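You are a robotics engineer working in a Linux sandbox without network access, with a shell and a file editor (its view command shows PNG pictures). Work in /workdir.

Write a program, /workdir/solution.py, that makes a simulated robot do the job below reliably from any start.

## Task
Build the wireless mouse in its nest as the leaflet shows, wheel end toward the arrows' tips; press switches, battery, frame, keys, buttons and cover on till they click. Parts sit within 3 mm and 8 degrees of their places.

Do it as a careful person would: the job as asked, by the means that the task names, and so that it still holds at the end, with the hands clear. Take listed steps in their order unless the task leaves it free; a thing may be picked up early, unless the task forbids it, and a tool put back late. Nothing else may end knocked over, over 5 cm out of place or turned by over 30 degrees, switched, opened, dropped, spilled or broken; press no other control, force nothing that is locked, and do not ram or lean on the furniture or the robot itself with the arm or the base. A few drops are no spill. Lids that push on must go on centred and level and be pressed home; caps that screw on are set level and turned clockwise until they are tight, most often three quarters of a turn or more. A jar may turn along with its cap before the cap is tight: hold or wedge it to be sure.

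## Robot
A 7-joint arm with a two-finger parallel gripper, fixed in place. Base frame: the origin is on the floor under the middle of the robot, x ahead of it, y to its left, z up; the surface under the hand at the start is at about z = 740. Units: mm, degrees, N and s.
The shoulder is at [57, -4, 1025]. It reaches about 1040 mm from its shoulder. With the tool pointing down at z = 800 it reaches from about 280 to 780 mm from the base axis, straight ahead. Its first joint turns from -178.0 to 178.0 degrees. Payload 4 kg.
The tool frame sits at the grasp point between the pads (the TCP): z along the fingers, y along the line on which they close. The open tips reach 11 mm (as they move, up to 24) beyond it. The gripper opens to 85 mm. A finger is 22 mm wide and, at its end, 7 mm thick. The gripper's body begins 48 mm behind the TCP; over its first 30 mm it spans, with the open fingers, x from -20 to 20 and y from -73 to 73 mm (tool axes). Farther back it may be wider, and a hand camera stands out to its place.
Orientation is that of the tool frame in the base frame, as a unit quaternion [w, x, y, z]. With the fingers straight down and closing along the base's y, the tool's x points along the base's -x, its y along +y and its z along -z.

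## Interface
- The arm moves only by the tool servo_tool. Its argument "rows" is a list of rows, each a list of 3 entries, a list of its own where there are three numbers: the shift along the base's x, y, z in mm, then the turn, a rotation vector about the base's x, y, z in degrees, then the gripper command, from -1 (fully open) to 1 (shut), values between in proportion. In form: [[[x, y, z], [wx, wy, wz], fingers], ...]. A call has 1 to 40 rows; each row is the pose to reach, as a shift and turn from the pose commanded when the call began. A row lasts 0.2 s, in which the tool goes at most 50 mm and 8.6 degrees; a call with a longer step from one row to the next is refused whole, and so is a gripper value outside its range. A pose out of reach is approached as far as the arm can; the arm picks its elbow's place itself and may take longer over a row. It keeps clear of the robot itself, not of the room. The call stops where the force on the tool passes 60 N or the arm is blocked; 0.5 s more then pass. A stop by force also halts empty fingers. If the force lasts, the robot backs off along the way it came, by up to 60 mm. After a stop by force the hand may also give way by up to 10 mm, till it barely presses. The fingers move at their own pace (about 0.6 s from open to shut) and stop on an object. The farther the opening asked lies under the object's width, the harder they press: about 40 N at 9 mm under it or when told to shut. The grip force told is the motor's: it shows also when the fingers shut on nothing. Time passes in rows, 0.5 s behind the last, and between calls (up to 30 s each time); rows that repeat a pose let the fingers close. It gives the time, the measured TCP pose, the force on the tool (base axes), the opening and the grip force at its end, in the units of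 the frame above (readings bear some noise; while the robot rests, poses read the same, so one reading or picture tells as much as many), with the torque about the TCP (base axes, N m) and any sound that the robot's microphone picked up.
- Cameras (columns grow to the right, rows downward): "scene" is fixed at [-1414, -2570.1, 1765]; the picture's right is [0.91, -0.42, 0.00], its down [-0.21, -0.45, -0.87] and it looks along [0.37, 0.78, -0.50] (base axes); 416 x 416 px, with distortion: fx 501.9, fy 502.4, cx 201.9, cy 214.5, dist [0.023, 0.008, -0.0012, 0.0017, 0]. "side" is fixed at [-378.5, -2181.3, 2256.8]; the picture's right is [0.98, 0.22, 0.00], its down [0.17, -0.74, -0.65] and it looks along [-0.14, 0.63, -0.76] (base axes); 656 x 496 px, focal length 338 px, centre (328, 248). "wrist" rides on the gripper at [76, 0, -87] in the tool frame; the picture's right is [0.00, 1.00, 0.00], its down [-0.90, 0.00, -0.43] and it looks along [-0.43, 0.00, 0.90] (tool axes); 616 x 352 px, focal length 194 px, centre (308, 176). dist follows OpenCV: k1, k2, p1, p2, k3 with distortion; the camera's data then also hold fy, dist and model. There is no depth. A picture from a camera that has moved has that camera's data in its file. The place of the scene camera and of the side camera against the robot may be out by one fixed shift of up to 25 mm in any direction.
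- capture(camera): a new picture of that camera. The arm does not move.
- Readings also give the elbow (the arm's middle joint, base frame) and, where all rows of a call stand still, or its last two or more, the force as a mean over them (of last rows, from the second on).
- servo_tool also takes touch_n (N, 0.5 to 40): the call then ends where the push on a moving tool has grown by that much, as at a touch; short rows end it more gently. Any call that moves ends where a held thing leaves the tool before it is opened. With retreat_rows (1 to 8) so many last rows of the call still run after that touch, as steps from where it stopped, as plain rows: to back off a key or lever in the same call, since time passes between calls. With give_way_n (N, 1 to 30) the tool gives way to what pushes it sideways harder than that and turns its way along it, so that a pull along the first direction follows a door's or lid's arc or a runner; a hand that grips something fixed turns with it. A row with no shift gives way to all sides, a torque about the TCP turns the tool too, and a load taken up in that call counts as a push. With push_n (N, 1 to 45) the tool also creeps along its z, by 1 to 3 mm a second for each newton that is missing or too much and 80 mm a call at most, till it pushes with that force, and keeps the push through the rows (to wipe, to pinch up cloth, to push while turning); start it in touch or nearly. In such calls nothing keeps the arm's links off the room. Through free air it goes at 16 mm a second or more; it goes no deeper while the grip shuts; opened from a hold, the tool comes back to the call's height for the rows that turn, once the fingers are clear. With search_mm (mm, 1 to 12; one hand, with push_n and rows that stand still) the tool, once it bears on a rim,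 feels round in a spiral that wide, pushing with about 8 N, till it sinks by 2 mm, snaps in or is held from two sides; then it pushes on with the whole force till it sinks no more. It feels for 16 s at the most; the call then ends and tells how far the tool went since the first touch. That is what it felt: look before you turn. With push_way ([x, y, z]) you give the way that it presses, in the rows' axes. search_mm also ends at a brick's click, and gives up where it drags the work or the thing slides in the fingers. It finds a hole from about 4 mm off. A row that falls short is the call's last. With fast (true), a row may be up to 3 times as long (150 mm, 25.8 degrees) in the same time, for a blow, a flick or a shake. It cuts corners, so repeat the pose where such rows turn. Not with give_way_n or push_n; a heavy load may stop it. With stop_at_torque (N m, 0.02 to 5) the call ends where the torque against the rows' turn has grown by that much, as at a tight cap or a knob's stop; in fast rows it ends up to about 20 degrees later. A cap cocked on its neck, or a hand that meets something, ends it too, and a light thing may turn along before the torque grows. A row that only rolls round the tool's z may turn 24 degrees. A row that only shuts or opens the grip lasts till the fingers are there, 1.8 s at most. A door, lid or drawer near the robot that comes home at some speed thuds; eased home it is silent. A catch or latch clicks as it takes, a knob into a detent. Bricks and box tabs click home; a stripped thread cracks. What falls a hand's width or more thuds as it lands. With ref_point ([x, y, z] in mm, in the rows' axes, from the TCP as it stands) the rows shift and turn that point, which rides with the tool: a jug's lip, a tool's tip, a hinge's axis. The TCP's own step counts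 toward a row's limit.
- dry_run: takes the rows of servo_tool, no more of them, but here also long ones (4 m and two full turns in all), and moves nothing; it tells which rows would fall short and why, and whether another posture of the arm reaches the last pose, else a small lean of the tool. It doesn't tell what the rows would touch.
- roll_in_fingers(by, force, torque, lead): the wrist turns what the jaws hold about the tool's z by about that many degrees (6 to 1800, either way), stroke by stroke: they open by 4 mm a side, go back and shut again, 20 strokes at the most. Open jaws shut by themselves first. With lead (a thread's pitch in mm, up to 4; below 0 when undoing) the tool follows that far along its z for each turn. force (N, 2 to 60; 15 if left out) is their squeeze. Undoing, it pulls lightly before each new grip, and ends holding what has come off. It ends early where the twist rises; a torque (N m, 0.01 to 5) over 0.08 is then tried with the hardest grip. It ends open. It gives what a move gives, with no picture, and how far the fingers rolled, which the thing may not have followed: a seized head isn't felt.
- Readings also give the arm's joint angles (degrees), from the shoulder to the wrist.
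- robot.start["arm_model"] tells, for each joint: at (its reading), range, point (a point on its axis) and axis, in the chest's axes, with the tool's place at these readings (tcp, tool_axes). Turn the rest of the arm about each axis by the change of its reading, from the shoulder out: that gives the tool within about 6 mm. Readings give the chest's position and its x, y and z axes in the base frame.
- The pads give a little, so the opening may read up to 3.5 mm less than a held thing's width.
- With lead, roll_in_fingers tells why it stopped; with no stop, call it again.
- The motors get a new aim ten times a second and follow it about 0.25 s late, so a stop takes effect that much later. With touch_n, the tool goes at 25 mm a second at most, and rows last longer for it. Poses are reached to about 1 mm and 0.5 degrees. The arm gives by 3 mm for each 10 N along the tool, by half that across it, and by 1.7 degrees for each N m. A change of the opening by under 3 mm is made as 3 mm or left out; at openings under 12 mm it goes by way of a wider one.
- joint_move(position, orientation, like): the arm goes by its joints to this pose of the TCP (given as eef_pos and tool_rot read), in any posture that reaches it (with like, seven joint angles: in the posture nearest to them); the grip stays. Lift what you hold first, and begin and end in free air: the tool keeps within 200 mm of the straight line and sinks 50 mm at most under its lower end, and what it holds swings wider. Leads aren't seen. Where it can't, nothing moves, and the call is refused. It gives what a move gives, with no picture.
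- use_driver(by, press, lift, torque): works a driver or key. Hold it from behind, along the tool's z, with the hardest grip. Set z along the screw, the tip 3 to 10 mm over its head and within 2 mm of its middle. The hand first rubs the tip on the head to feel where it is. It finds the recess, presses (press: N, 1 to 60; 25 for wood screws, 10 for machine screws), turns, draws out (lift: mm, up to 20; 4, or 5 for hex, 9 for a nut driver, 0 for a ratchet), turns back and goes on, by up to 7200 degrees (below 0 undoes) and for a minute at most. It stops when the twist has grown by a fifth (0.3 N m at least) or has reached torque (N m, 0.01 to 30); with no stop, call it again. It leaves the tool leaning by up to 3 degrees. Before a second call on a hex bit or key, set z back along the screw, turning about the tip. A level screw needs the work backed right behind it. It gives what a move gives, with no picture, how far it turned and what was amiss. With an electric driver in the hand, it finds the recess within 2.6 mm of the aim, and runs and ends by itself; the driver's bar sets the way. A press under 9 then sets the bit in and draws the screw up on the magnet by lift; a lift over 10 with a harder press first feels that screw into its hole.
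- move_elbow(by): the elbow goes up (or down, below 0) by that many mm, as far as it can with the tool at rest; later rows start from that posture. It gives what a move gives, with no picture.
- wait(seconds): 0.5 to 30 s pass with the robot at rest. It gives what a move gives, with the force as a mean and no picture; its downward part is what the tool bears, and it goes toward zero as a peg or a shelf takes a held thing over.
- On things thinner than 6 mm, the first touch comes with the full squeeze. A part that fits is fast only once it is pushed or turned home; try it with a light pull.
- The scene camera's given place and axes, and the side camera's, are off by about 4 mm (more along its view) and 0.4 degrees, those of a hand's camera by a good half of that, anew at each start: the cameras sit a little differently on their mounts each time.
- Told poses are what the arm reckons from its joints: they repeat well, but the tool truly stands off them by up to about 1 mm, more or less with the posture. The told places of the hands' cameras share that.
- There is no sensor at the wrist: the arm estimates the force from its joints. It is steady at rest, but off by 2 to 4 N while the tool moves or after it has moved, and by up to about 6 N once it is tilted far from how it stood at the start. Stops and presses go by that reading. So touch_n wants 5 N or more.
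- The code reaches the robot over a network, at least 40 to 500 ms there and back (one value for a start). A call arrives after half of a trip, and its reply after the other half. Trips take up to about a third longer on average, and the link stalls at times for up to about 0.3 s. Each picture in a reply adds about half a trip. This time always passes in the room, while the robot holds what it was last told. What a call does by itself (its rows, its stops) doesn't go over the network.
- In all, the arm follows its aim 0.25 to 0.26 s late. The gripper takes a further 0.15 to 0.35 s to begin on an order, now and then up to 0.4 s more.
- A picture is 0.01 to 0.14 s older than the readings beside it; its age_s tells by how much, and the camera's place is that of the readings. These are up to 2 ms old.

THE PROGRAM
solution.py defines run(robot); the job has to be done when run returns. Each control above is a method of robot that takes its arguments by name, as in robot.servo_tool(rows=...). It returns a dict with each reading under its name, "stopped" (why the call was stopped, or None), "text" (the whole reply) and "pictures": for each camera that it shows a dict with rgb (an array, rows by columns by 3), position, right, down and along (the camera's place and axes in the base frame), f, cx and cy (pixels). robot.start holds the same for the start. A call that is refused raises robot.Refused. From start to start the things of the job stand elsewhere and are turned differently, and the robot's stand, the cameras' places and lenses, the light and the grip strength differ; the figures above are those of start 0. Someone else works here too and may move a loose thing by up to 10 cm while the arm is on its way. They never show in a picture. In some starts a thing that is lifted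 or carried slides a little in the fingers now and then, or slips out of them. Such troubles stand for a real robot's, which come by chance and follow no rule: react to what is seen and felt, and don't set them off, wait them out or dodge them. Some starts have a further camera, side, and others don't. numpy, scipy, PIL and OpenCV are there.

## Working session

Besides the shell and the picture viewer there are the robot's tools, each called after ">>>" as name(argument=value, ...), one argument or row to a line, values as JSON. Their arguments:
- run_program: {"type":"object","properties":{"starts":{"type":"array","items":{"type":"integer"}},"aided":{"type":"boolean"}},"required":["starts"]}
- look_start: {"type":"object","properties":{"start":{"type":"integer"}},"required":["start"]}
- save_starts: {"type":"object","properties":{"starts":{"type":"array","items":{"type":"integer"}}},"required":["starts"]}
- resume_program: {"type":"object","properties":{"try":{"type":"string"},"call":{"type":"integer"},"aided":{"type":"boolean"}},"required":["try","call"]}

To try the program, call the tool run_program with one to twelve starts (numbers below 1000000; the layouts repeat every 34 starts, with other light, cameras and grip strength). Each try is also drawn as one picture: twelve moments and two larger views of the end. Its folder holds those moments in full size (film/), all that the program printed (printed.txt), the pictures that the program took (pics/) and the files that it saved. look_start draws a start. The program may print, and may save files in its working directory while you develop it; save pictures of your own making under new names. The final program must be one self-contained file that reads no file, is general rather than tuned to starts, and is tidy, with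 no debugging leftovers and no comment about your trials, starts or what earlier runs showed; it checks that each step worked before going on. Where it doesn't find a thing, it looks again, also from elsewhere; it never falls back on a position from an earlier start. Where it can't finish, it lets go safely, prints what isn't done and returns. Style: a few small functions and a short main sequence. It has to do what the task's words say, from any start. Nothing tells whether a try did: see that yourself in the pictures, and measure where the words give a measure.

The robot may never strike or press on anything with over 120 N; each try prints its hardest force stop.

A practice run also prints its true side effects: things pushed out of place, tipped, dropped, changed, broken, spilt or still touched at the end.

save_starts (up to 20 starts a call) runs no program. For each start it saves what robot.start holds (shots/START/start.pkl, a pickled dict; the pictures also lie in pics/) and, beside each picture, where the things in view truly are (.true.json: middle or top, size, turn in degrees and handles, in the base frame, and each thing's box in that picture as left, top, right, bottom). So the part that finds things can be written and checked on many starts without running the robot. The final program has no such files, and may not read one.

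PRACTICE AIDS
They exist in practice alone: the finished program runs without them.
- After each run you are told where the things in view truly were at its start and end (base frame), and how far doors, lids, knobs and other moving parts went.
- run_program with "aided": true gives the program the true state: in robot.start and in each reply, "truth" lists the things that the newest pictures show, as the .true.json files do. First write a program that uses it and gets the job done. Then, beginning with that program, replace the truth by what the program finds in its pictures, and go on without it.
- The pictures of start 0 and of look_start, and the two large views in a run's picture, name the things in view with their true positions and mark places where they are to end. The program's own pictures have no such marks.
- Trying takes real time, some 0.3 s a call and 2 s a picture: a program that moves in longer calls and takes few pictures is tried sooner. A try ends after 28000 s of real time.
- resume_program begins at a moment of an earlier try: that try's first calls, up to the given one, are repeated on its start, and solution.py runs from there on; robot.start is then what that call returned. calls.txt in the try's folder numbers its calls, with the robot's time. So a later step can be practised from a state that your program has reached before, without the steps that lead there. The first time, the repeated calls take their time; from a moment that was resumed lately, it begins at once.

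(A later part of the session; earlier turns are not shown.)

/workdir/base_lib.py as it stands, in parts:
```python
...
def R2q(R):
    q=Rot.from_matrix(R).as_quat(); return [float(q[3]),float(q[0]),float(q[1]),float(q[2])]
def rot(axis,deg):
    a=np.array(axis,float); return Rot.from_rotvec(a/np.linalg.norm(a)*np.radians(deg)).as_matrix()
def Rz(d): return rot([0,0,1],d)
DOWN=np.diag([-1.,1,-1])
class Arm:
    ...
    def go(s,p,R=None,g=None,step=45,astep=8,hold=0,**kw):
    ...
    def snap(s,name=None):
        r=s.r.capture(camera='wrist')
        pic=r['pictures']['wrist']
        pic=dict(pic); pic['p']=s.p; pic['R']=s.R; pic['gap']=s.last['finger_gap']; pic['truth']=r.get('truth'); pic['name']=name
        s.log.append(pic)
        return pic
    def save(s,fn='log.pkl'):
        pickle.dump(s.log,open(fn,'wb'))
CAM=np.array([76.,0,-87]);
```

>>> run_program(
  starts=[1,4,5],
  aided=true,
)

```text
start 1: the program ran to its end; ended at 19 s after 8 calls; force stops 0; side effects: none; picture: runs/005_start1/film.png
truly, at the start (base frame, mm): mouse bottom middle [446.0, 172.0, 749.0], turned -3.0 degrees; sensor lens middle [639.0, 162.0, 746.0], turned 16.0 degrees; mouse board middle [575.0, 209.0, 757.0], turned -69.0 degrees; scroll wheel middle [690.0, 261.0, 758.0], turned -17.0 degrees; battery pack middle [538.0, -198.0, 746.0], turned -134.0 degrees; mouse frame middle [386.0, -107.0, 748.0], turned -49.0 degrees; speed key middle [588.0, -326.0, 743.0], turned 126.0 degrees; left mouse button middle [679.0, 102.0, 748.0], turned 122.0 degrees; right mouse button middle [466.0, -296.0, 748.0], turned -46.0 degrees; palm cover middle [418.0, 21.0, 748.0], turned -138.0 degrees; board rest middle [568.0, 206.0, 746.0], turned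 -69.0 degrees
truly, at the end (base frame, mm): mouse bottom middle [446.0, 172.0, 749.0], turned -3.0 degrees; sensor lens middle [639.0, 162.0, 746.0], turned 16.0 degrees; mouse board middle [575.0, 209.0, 757.0], turned -69.0 degrees; scroll wheel middle [690.0, 261.0, 758.0], turned -17.0 degrees; brass weight middle [615.0, 113.0, 747.0], turned 78.0 degrees; brass weight middle [694.0, -82.0, 747.0], turned -103.0 degrees; brass weight middle [599.0, -260.0, 747.0], turned -154.0 degrees; micro switch middle [527.0, 67.0, 743.0], turned -46.0 degrees; micro switch middle [704.0, -16.0, 743.0], turned 161.0 degrees; micro switch middle [575.0, 274.0, 743.0], turned -130.0 degrees; battery pack middle [538.0, -198.0, 746.0], turned -134.0 degrees; mouse frame middle [386.0, -107.0, 748.0], turned -49.0 degrees; speed key middle [588.0, -326.0, 743.0], turned 126.0 degrees; speed key middle [633.0, -140.0, 743.0], turned 51.0 degrees; left mouse button middle [679.0, 102.0, 748.0], turned 122.0 degrees; right mouse button middle [466.0, -296.0, 748.0], turned -46.0 degrees
az 3.7138692676317513
clock: 7.8
eef_pos: [509.6, 29.3, 1059.8]
tool_rot: [0.0, 0.999, 0.032, 0.0]
wrist_force: [-1.0, -0.9, -0.8]
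moment: [-0.04, 0.13, -0.08]
finger_gap: 85.3
grasp_force: 0.0
joint angles: [6.0, 19.4, 3.5, 80.1, -1.2, 80.5, 1.2]
elbow: [200.0, 9.1, 1421.2]
chest position: [0.1, -0.0, 1024.8]
chest axes: [[1.0, 0.0, 0.0], [0.0, 1.0, 0.0], [0.0, 0.0, 1.0]]
clock: 11.3
eef_pos: [469.6, -248.6, 1040.0]
tool_rot: [-0.001, 0.962, -0.271, 0.001]
wrist_force: [0.0, -0.1, -0.5]
moment: [-0.09, 0.14, -0.16]
finger_gap: 85.3
grasp_force: 0.0
joint angles: [-20.4, 24.0, 17.4, 77.7, -7.2, 79.3, 6.2]
elbow: [220.0, -65.9, 1408.1]
joints allow a turn about the tool's z of: [220.0, -220.0]
chest position: [0.1, -0.0, 1024.8]
chest axes: [[1.0, 0.0, 0.0], [0.0, 1.0, 0.0], [0.0, 0.0, 1.0]]
clock: 14.9
eef_pos: [618.6, 34.3, 1041.1]
tool_rot: [0.003, 0.999, 0.035, -0.001]
wrist_force: [-0.8, 0.2, -1.1]
moment: [-0.14, 0.05, -0.1]
finger_gap: 85.3
grasp_force: 0.1
joint angles: [5.7, 35.8, 4.7, 56.9, -2.5, 87.5, 2.2]
elbow: [306.2, 18.9, 1366.0]
joints allow a turn about the tool's z of: [200.0, -190.0]
chest position: [0.1, -0.0, 1024.8]
chest axes: [[1.0, 0.0, 0.0], [0.0, 1.0, 0.0], [0.0, 0.0, 1.0]]
clock: 18.5
eef_pos: [435.0, 300.7, 1039.2]
tool_rot: [-0.002, 0.944, 0.33, 0.0]
wrist_force: [-0.8, 0.1, 0.7]
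moment: [-0.09, 0.0, -0.13]
finger_gap: 85.3
grasp_force: 0.0
joint angles: [33.1, 24.4, -8.3, 76.8, 3.3, 78.9, -2.9]
elbow: [207.9, 90.2, 1408.0]
joints allow a turn about the tool's z of: [190.0, -220.0]
chest position: [0.1, -0.0, 1024.8]
chest axes: [[1.0, 0.0, 0.0], [0.0, 1.0, 0.0], [0.0, 0.0, 1.0]]

start 4: the program ran to its end; ended at 16 s after 8 calls; force stops 0; side effects: none; picture: runs/005_start4/film.png
truly, at the start (base frame, mm): mouse bottom middle [273.0, 425.0, 749.0], turned -87.0 degrees; sensor lens middle [253.0, 705.0, 746.0], turned -71.0 degrees; mouse board middle [227.0, 544.0, 757.0], turned -28.0 degrees; scroll wheel middle [282.0, 633.0, 758.0], turned 71.0 degrees; micro switch middle [135.0, 687.0, 743.0], turned 62.0 degrees; mouse frame middle [457.0, 359.0, 748.0], turned -22.0 degrees; left mouse button middle [596.0, 332.0, 748.0], turned 15.0 degrees; right mouse button middle [592.0, 450.0, 748.0], turned -19.0 degrees; palm cover middle [569.0, 248.0, 748.0], turned 38.0 degrees; board rest middle [224.0, 537.0, 746.0], turned -28.0 degrees; wheel stand middle [282.0, 633.0, 750.0], turned -19.0 degrees
truly, at the end (base frame, mm): mouse bottom middle [273.0, 425.0, 749.0], turned -87.0 degrees; mouse board middle [227.0, 544.0, 757.0], turned -28.0 degrees; scroll wheel middle [282.0, 633.0, 758.0], turned 71.0 degrees; brass weight middle [560.0, 399.0, 747.0], turned 132.0 degrees; brass weight middle [383.0, 244.0, 747.0], turned -84.0 degrees; micro switch middle [349.0, 615.0, 743.0], turned -165.0 degrees; battery pack middle [493.0, 167.0, 746.0], turned 163.0 degrees; mouse frame middle [457.0, 359.0, 748.0], turned -22.0 degrees; speed key middle [432.0, 613.0, 743.0], turned 76.0 degrees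; left mouse button middle [596.0, 332.0, 748.0], turned 15.0 degrees; right mouse button middle [592.0, 450.0, 748.0], turned -19.0 degrees; palm cover middle [569.0, 248.0, 748.0], turned 38.0 degrees; board rest middle [224.0, 537.0, 746.0], turned -28.0 degrees; wheel stand middle [282.0, 633.0, 750.0], turned -19.0 degrees
az 53.01822150853533
clock: 5.9
eef_pos: [330.4, 359.1, 1059.8]
tool_rot: [0.0, 0.895, 0.446, -0.001]
wrist_force: [-1.0, -1.4, -2.3]
moment: [0.18, -0.14, -0.04]
finger_gap: 85.2
grasp_force: 0.2
joint angles: [54.3, 19.5, 2.1, 80.1, -0.8, 80.6, 0.7]
elbow: [146.1, 110.9, 1421.1]
chest position: [-0.0, 0.2, 1024.9]
chest axes: [[1.0, 0.0, 0.0], [0.0, 1.0, 0.0], [0.0, 0.0, 1.0]]
clock: 8.7
eef_pos: [516.7, 148.0, 1039.8]
tool_rot: [0.0, 0.988, 0.157, -0.002]
wrist_force: [-0.6, -1.8, -1.7]
moment: [0.05, -0.18, 0.04]
finger_gap: 85.2
grasp_force: 0.1
joint angles: [27.2, 24.3, 14.8, 77.0, -6.1, 79.7, 5.5]
elbow: [218.1, 75.1, 1408.1]
joints allow a turn about the tool's z of: [220.0, -220.0]
chest position: [-0.0, 0.2, 1024.9]
chest axes: [[1.0, 0.0, 0.0], [0.0, 1.0, 0.0], [0.0, 0.0, 1.0]]
clock: 11.8
eef_pos: [397.3, 448.3, 1039.9]
tool_rot: [0.0, 0.894, 0.447, 0.002]
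wrist_force: [0.2, -1.3, -0.5]
moment: [0.1, -0.04, 0.04]
finger_gap: 85.2
grasp_force: 0.1
joint angles: [53.5, 35.7, 1.1, 57.3, -0.5, 86.7, 0.5]
elbow: [210.9, 193.9, 1366.0]
joints allow a turn about the tool's z of: [200.0, -190.0]
chest position: [-0.0, 0.2, 1024.9]
chest axes: [[1.0, 0.0, 0.0], [0.0, 1.0, 0.0], [0.0, 0.0, 1.0]]
clock: 15.6
eef_pos: [77.6, 479.7, 1040.0]
tool_rot: [0.001, 0.721, 0.693, 0.002]
wrist_force: [-0.3, -1.9, -1.3]
moment: [0.19, -0.1, 0.03]
finger_gap: 85.2
grasp_force: 0.1
joint angles: [80.6, 24.6, -11.5, 76.6, 5.1, 79.2, -4.4]
elbow: [93.8, 171.0, 1408.0]
joints allow a turn about the tool's z of: [110.0, -220.0]
chest position: [-0.0, 0.2, 1024.9]
chest axes: [[1.0, 0.0, 0.0], [0.0, 1.0, 0.0], [0.0, 0.0, 1.0]]

start 5: the program ran to its end; ended at 17 s after 8 calls; force stops 0; side effects: none; picture: runs/005_start5/film.png
truly, at the start (base frame, mm): mouse bottom middle [400.0, -112.0, 749.0], turned 117.0 degrees; mouse board middle [467.0, 130.0, 757.0], turned -83.0 degrees; scroll wheel middle [603.0, 294.0, 758.0], turned -25.0 degrees; brass weight middle [530.0, 111.0, 747.0], turned -101.0 degrees; brass weight middle [614.0, -159.0, 747.0], turned 99.0 degrees; brass weight middle [538.0, -251.0, 747.0], turned -130.0 degrees; micro switch middle [404.0, 232.0, 743.0], turned -62.0 degrees; micro switch middle [505.0, -81.0, 743.0], turned 71.0 degrees; battery pack middle [524.0, -303.0, 746.0], turned 108.0 degrees; mouse frame middle [628.0, -74.0, 748.0], turned -91.0 degrees; speed key middle [393.0, 9.0, 743.0], turned -106.0 degrees; speed key middle [528.0, -176.0, 743.0], turned -104.0 degrees; left mouse button middle [434.0, -349.0, 748.0], turned 81.0 degrees; right mouse button middle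 [634.0, -264.0, 748.0], turned -146.0 degrees; palm cover middle [294.0, -221.0, 748.0], turned -48.0 degrees; trackball board middle [544.0, -385.0, 757.0], turned -90.0 degrees
truly, at the end (base frame, mm): mouse bottom middle [400.0, -112.0, 749.0], turned 117.0 degrees; sensor lens middle [405.0, 308.0, 746.0], turned 80.0 degrees; mouse board middle [467.0, 130.0, 757.0], turned -83.0 degrees; scroll wheel middle [603.0, 294.0, 758.0], turned -25.0 degrees; brass weight middle [614.0, -159.0, 747.0], turned 99.0 degrees; brass weight middle [538.0, -251.0, 747.0], turned -130.0 degrees; micro switch middle [404.0, 232.0, 743.0], turned -62.0 degrees; micro switch middle [505.0, -81.0, 743.0], turned 71.0 degrees; battery pack middle [524.0, -303.0, 746.0], turned 108.0 degrees; mouse frame middle [628.0, -74.0, 748.0], turned -91.0 degrees; speed key middle [393.0, 9.0, 743.0], turned -106.0 degrees; speed key middle [528.0, -176.0, 743.0], turned -104.0 degrees; left mouse button middle [434.0, -349.0, 748.0], turned 81.0 degrees; right mouse button middle [634.0, -264.0, 748.0], turned -146.0 degrees; board rest middle [459.0, 129.0, 746.0], turned -83.0 degrees; wheel stand middle [604.0, 294.0, 750.0], turned -115.0 degrees
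az -21.944723626364564
clock: 7.7
eef_pos: [477.7, -168.1, 1060.3]
tool_rot: [0.0, 0.982, -0.189, 0.001]
wrist_force: [-0.2, 0.1, -1.0]
moment: [-0.12, -0.13, -0.12]
finger_gap: 85.1
grasp_force: 0.0
joint angles: [-21.5, 19.4, 0.8, 80.2, -0.2, 80.4, 0.5]
elbow: [188.1, -55.9, 1422.2]
chest position: [-0.1, 0.1, 1024.8]
chest axes: [[1.0, 0.0, 0.0], [0.0, 1.0, 0.0], [0.0, 0.0, 1.0]]
clock: 10.7
eef_pos: [322.2, -401.5, 1039.7]
tool_rot: [-0.001, 0.878, -0.478, 0.0]
wrist_force: [-1.4, 0.4, -0.8]
moment: [-0.25, -0.16, -0.03]
finger_gap: 85.1
grasp_force: 0.2
joint angles: [-47.1, 24.1, 15.6, 77.4, -6.5, 79.4, 5.5]
elbow: [174.1, -131.1, 1407.9]
joints allow a turn about the tool's z of: [220.0, -220.0]
chest position: [-0.1, 0.1, 1024.8]
chest axes: [[1.0, 0.0, 0.0], [0.0, 1.0, 0.0], [0.0, 0.0, 1.0]]
clock: 13.8
eef_pos: [577.5, -211.0, 1040.3]
tool_rot: [-0.001, 0.982, -0.19, -0.001]
wrist_force: [1.0, 1.5, -0.7]
moment: [-0.28, 0.23, 0.01]
finger_gap: 85.1
grasp_force: 0.1
joint angles: [-20.6, 35.6, 3.8, 57.5, -2.3, 87.1, 1.9]
elbow: [287.9, -91.1, 1366.9]
joints allow a turn about the tool's z of: [200.0, -190.0]
chest position: [-0.1, 0.1, 1024.8]
chest axes: [[1.0, 0.0, 0.0], [0.0, 1.0, 0.0], [0.0, 0.0, 1.0]]
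clock: 16.9
eef_pos: [528.6, 108.2, 1040.1]
tool_rot: [0.002, 0.994, 0.113, 0.003]
wrist_force: [0.0, 1.2, -0.4]
moment: [-0.4, -0.13, -0.04]
finger_gap: 85.1
grasp_force: 0.0
joint angles: [7.8, 24.3, -8.3, 76.8, 3.8, 78.8, -3.0]
elbow: [230.9, 18.1, 1408.9]
joints allow a turn about the tool's z of: [190.0, -220.0]
chest position: [-0.1, 0.1, 1024.8]
chest axes: [[1.0, 0.0, 0.0], [0.0, 1.0, 0.0], [0.0, 0.0, 1.0]]
```

```bash
cd /workdir; cat >> base_lib.py <<'E'
def wrap(a): return (a+180)%360-180
def azim(p): return np.degrees(np.arctan2(p[1],p[0]-60))
def yaw_of(R):
    y=R[:,1]; return np.degrees(np.arctan2(-y[0],y[1]))
def pose_R(yaw,tilt=0):
    # tilt>0 lowers the camera
    return Rz(yaw)@rot([0,1,0],-tilt)@DOWN
def goyaw(a,p,yaw,tilt=0,**kw):
    r0=wrap(yaw_of(a.R)-azim(a.p)-180); r1=wrap(yaw-azim(p)-180)
    d=(r1+azim(p))-(r0+azim(a.p))
    if abs(d)>150:
        m=(a.p+p)/2; m[2]=max(a.p[2],p[2])
        a.go(m,pose_R(yaw-d/2,0))
    return a.go(p,pose_R(yaw,tilt),**kw)
def home(a,az):
    p=np.array([60+450*np.cos(np.radians(az)),450*np.sin(np.radians(az)),1040])
    a.last=a.r.joint_move(position=p.tolist(),orientation=R2q(pose_R(az+180)),like=[az,20,0,85,0,80,0])
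E
cat base_lib.py > solution.py; cat >> solution.py <<'E'
OBJ=[('palm',294,-221,-48),('left',434,-349,81),('battery',524,-303,108),('right',634,-264,-146),('key',528,-176,-104),('weight',538,-251,0),('bottom',400,-112,117),('frame',628,-74,-91),('switch',505,-81,71),('nest',560,25,-90),('key2',393,9,-106),('board',467,130,-83),('switch2',404,232,-62),('lens',405,308,80),('wheel',603,294,-25)]
def run(robot):
    a=Arm(robot); home(a,-20)
    for name,x,y,yaw in OBJ:
        c=np.array([x,y,748.])
        ys=sorted([yaw+k*90 for k in range(4)],key=lambda v:wrap(v-azim(c)-180))
        if wrap(yaw_of(a.R)-azim(a.p)-180)>0: ys=ys[::-1]
        for psi in ys:
            if abs(wrap(psi-azim(c)-180))>172: continue
            f=Rz(psi)@np.array([1.,0,0])
            for tilt,back,tz in [(0,0,786),(20,55,786)]:
                R=pose_R(psi,tilt)
                if name=='wheel': tz+=10
                off=R@CAM
                p=c-f*back-off; p[2]=tz
                if p[0]>650 and p[1]>-260 or p[0]>720: continue
                if tilt==0: goyaw(a,p+[0,0,25],psi,0)
                goyaw(a,p,psi,tilt,hold=1)
                a.snap(name)
            a.go(a.p+[0,0,30])
        a.save()
E
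```

```text
(no output)
```

>>> run_program(
  starts=[5],
  aided=true,
)

```text
start 5: the program ran to its end; ended at 359 s after 323 calls; force stops 0; side effects: none; picture: runs/006_start5/film.png
truly, at the start (base frame, mm): mouse bottom middle [400.0, -112.0, 749.0], turned 117.0 degrees; mouse board middle [467.0, 130.0, 757.0], turned -83.0 degrees; scroll wheel middle [603.0, 294.0, 758.0], turned -25.0 degrees; brass weight middle [530.0, 111.0, 747.0], turned -101.0 degrees; brass weight middle [614.0, -159.0, 747.0], turned 99.0 degrees; brass weight middle [538.0, -251.0, 747.0], turned -130.0 degrees; micro switch middle [404.0, 232.0, 743.0], turned -62.0 degrees; micro switch middle [505.0, -81.0, 743.0], turned 71.0 degrees; battery pack middle [524.0, -303.0, 746.0], turned 108.0 degrees; mouse frame middle [628.0, -74.0, 748.0], turned -91.0 degrees; speed key middle [393.0, 9.0, 743.0], turned -106.0 degrees; speed key middle [528.0, -176.0, 743.0], turned -104.0 degrees; left mouse button middle [434.0, -349.0, 748.0], turned 81.0 degrees; right mouse button middle [634.0, -264.0, 748.0], turned -146.0 degrees; palm cover middle [294.0, -221.0, 748.0], turned -48.0 degrees; trackball board middle [544.0, -385.0, 757.0], turned -90.0 degrees
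truly, at the end (base frame, mm): mouse bottom middle [400.0, -112.0, 749.0], turned 117.0 degrees; scroll wheel middle [603.0, 294.0, 758.0], turned -25.0 degrees; mouse frame middle [628.0, -74.0, 748.0], turned -91.0 degrees; left mouse button middle [434.0, -349.0, 748.0], turned 81.0 degrees; right mouse button middle [634.0, -264.0, 748.0], turned -146.0 degrees; wheel stand middle [604.0, 294.0, 750.0], turned -115.0 degrees; board rest middle [459.0, 129.0, 746.0], turned -83.0 degrees; stock pack middle [947.0, 323.0, 815.0], turned -91.0 degrees; stock pack middle [945.0, 321.0, 765.0], turned -89.0 degrees; stock pack middle [945.0, 440.0, 815.0], turned -89.0 degrees; stock pack middle [942.0, 438.0, 765.0], turned -91.0 degrees; mouse leaflet middle [819.0, -5.0, 873.0], turned -95.0 degrees; stock pack middle [944.0, 562.0, 815.0], turned -90.0 degrees; stock pack middle [943.0, 562.0, 765.0], turned -88.0 degrees
```

```bash
cd /workdir; cat > vt.py <<'E'
import numpy as np, cv2, pickle
from base_lib import *
def proj(pic,P):
    d=np.asarray(P,float)-pic['position']
    z=d@pic['along']
    return np.stack([pic['cx']+pic['f']*(d@pic['right'])/z, pic['cy']+pic['f']*(d@pic['down'])/z],-1)
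def virt(pic,c,span,n=400,gamma=1.0,gain=1.0):
    """virtual pinhole looking at c, upright"""
    c=np.array(c,float); a=c-pic['position']; D=np.linalg.norm(a); a/=D
    r=-np.array(pic['right'],float); r-=a*(r@a); r/=np.linalg.norm(r); d=np.cross(a,r)
    g=(np.arange(n)-n/2+.5)*span/n
    P=c+g[None,:,None]*r+g[:,None,None]*d
    uv=(proj(pic,P)-0.5).astype(np.float32)
    im=cv2.remap(pic['rgb'],uv[...,0],uv[...,1],cv2.INTER_LANCZOS4)
    return (np.clip(gain*(im/255.)**gamma,0,1)*255).astype(np.uint8)[...,::-1]
def ortho(pic,c,yaw,w,h,res=0.2):
    """plane through c, local x right, local y up"""
    gx=(np.arange(int(w/res))+.5)*res-w/2; gy=h/2-(np.arange(int(h/res))+.5)*res
    R=Rz(yaw)
    P=np.array(c,float)+gx[None,:,None]*R[:,0]+gy[:,None,None]*R[:,1]
    uv=(proj(pic,P)-0.5).astype(np.float32)
    return cv2.remap(pic['rgb'],uv[...,0],uv[...,1],cv2.INTER_LANCZOS4)[...,::-1]
def grid(ims,nc):
    h=max(i.shape[0] for i in ims); w=max(i.shape[1] for i in ims)
    ims=[cv2.copyMakeBorder(np.ascontiguousarray(i),0,h-i.shape[0],0,w-i.shape[1],cv2.BORDER_CONSTANT) for i in ims]
    while len(ims)%nc: ims.append(np.zeros_like(ims[0]))
    return np.vstack([np.hstack(ims[i:i+nc]) for i in range(0,len(ims),nc)])
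E
python3 - <<'E'
from vt import *
L=pickle.load(open('runs/006_start5/log.pkl','rb'))
from collections import Counter
print(Counter(p['name'] for p in L))
cv2.imwrite('v/a.png',grid([virt(p,(400,-112,748),130,450,0.55,1.3) for p in L if p['name']=='bottom'],4))
cv2.imwrite('v/b.png',grid([virt(p,(467,130,755),85,450,0.8) for p in L if p['name']=='board'],4))
E
```

```text
Counter({'left': 8, 'battery': 8, 'weight': 8, 'bottom': 8, 'switch': 8, 'key2': 8, 'board': 8, 'lens': 8, 'wheel': 7, 'palm': 6, 'right': 6, 'key': 6, 'frame': 6, 'nest': 6, 'switch2': 6})
```

View /workdir/v/a.png

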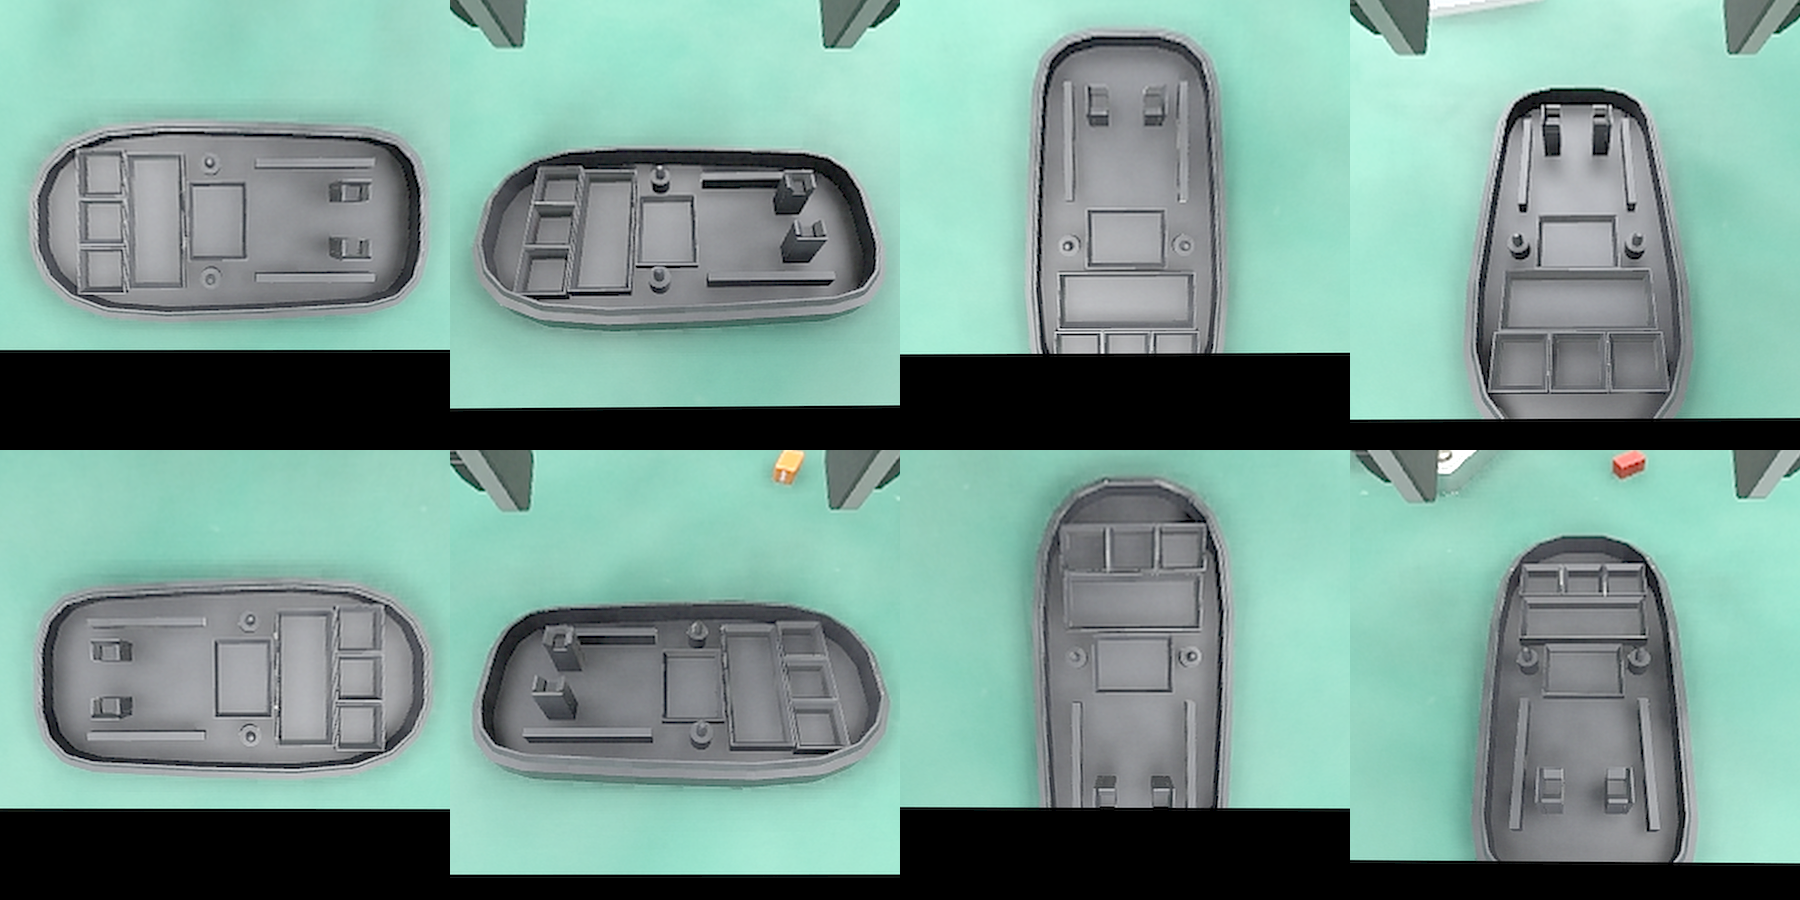

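View /workdir/v/b.png

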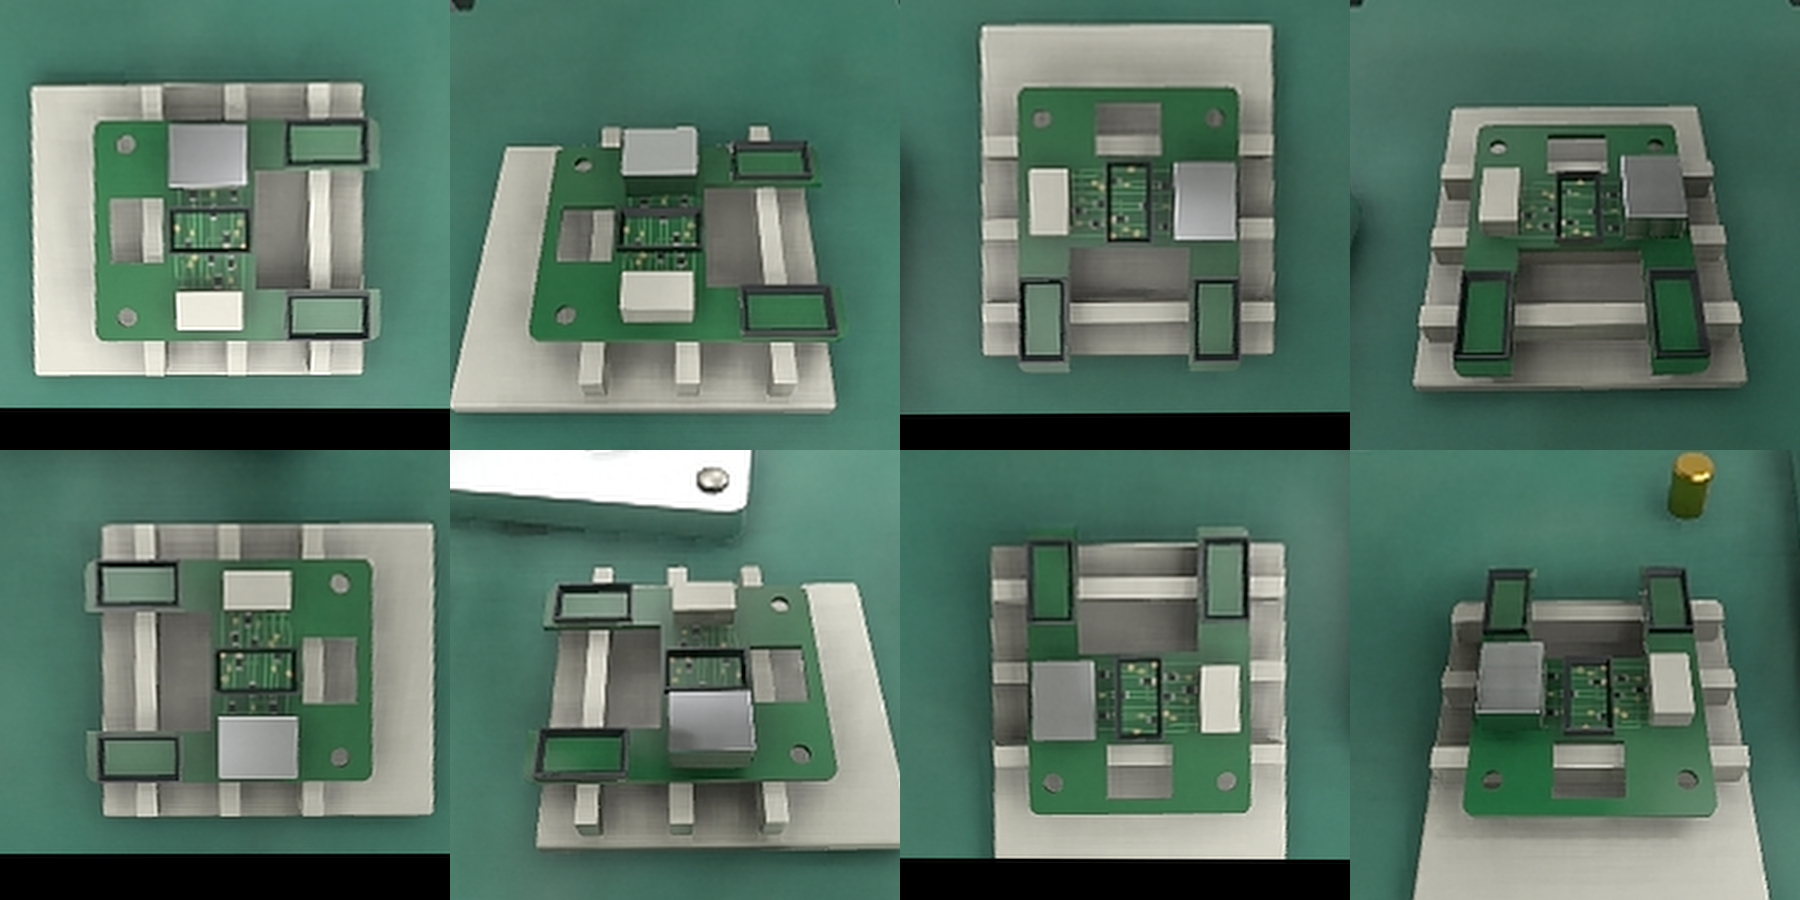

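```bash
cd /workdir; python3 - <<'E'
from vt import *
L=pickle.load(open('runs/006_start5/log.pkl','rb'))
def V(n,c,span,px,g=1,gain=1): return [virt(p,c,span,px,g,gain) for p in L if p['name']==n]
cv2.imwrite('v/a.png',grid(V('frame',(628,-74,748),130,520,0.8,1.2),3))
def pad(x): return x+[x[0]*0]*(8-len(x))
cv2.imwrite('v/b.png',grid(V('switch',(505,-81,743),24,225)+pad(V('switch2',(404,232,743),24,225))+pad(V('key',(528,-176,743),26,225))+V('key2',(393,9,743),26,225)+V('lens',(405,308,746),34,225)+V('battery',(524,-303,746),48,225)+pad(V('wheel',(603,294,755),56,225)),8))
cv2.imwrite('v/c.png',grid(V('left',(434,-349,748),70,300,1.5)+V('right',(634,-264,748),70,300,1.5)+V('palm',(294,-221,748),76,300,1.5),6))
E
```

```text
(no output)
```

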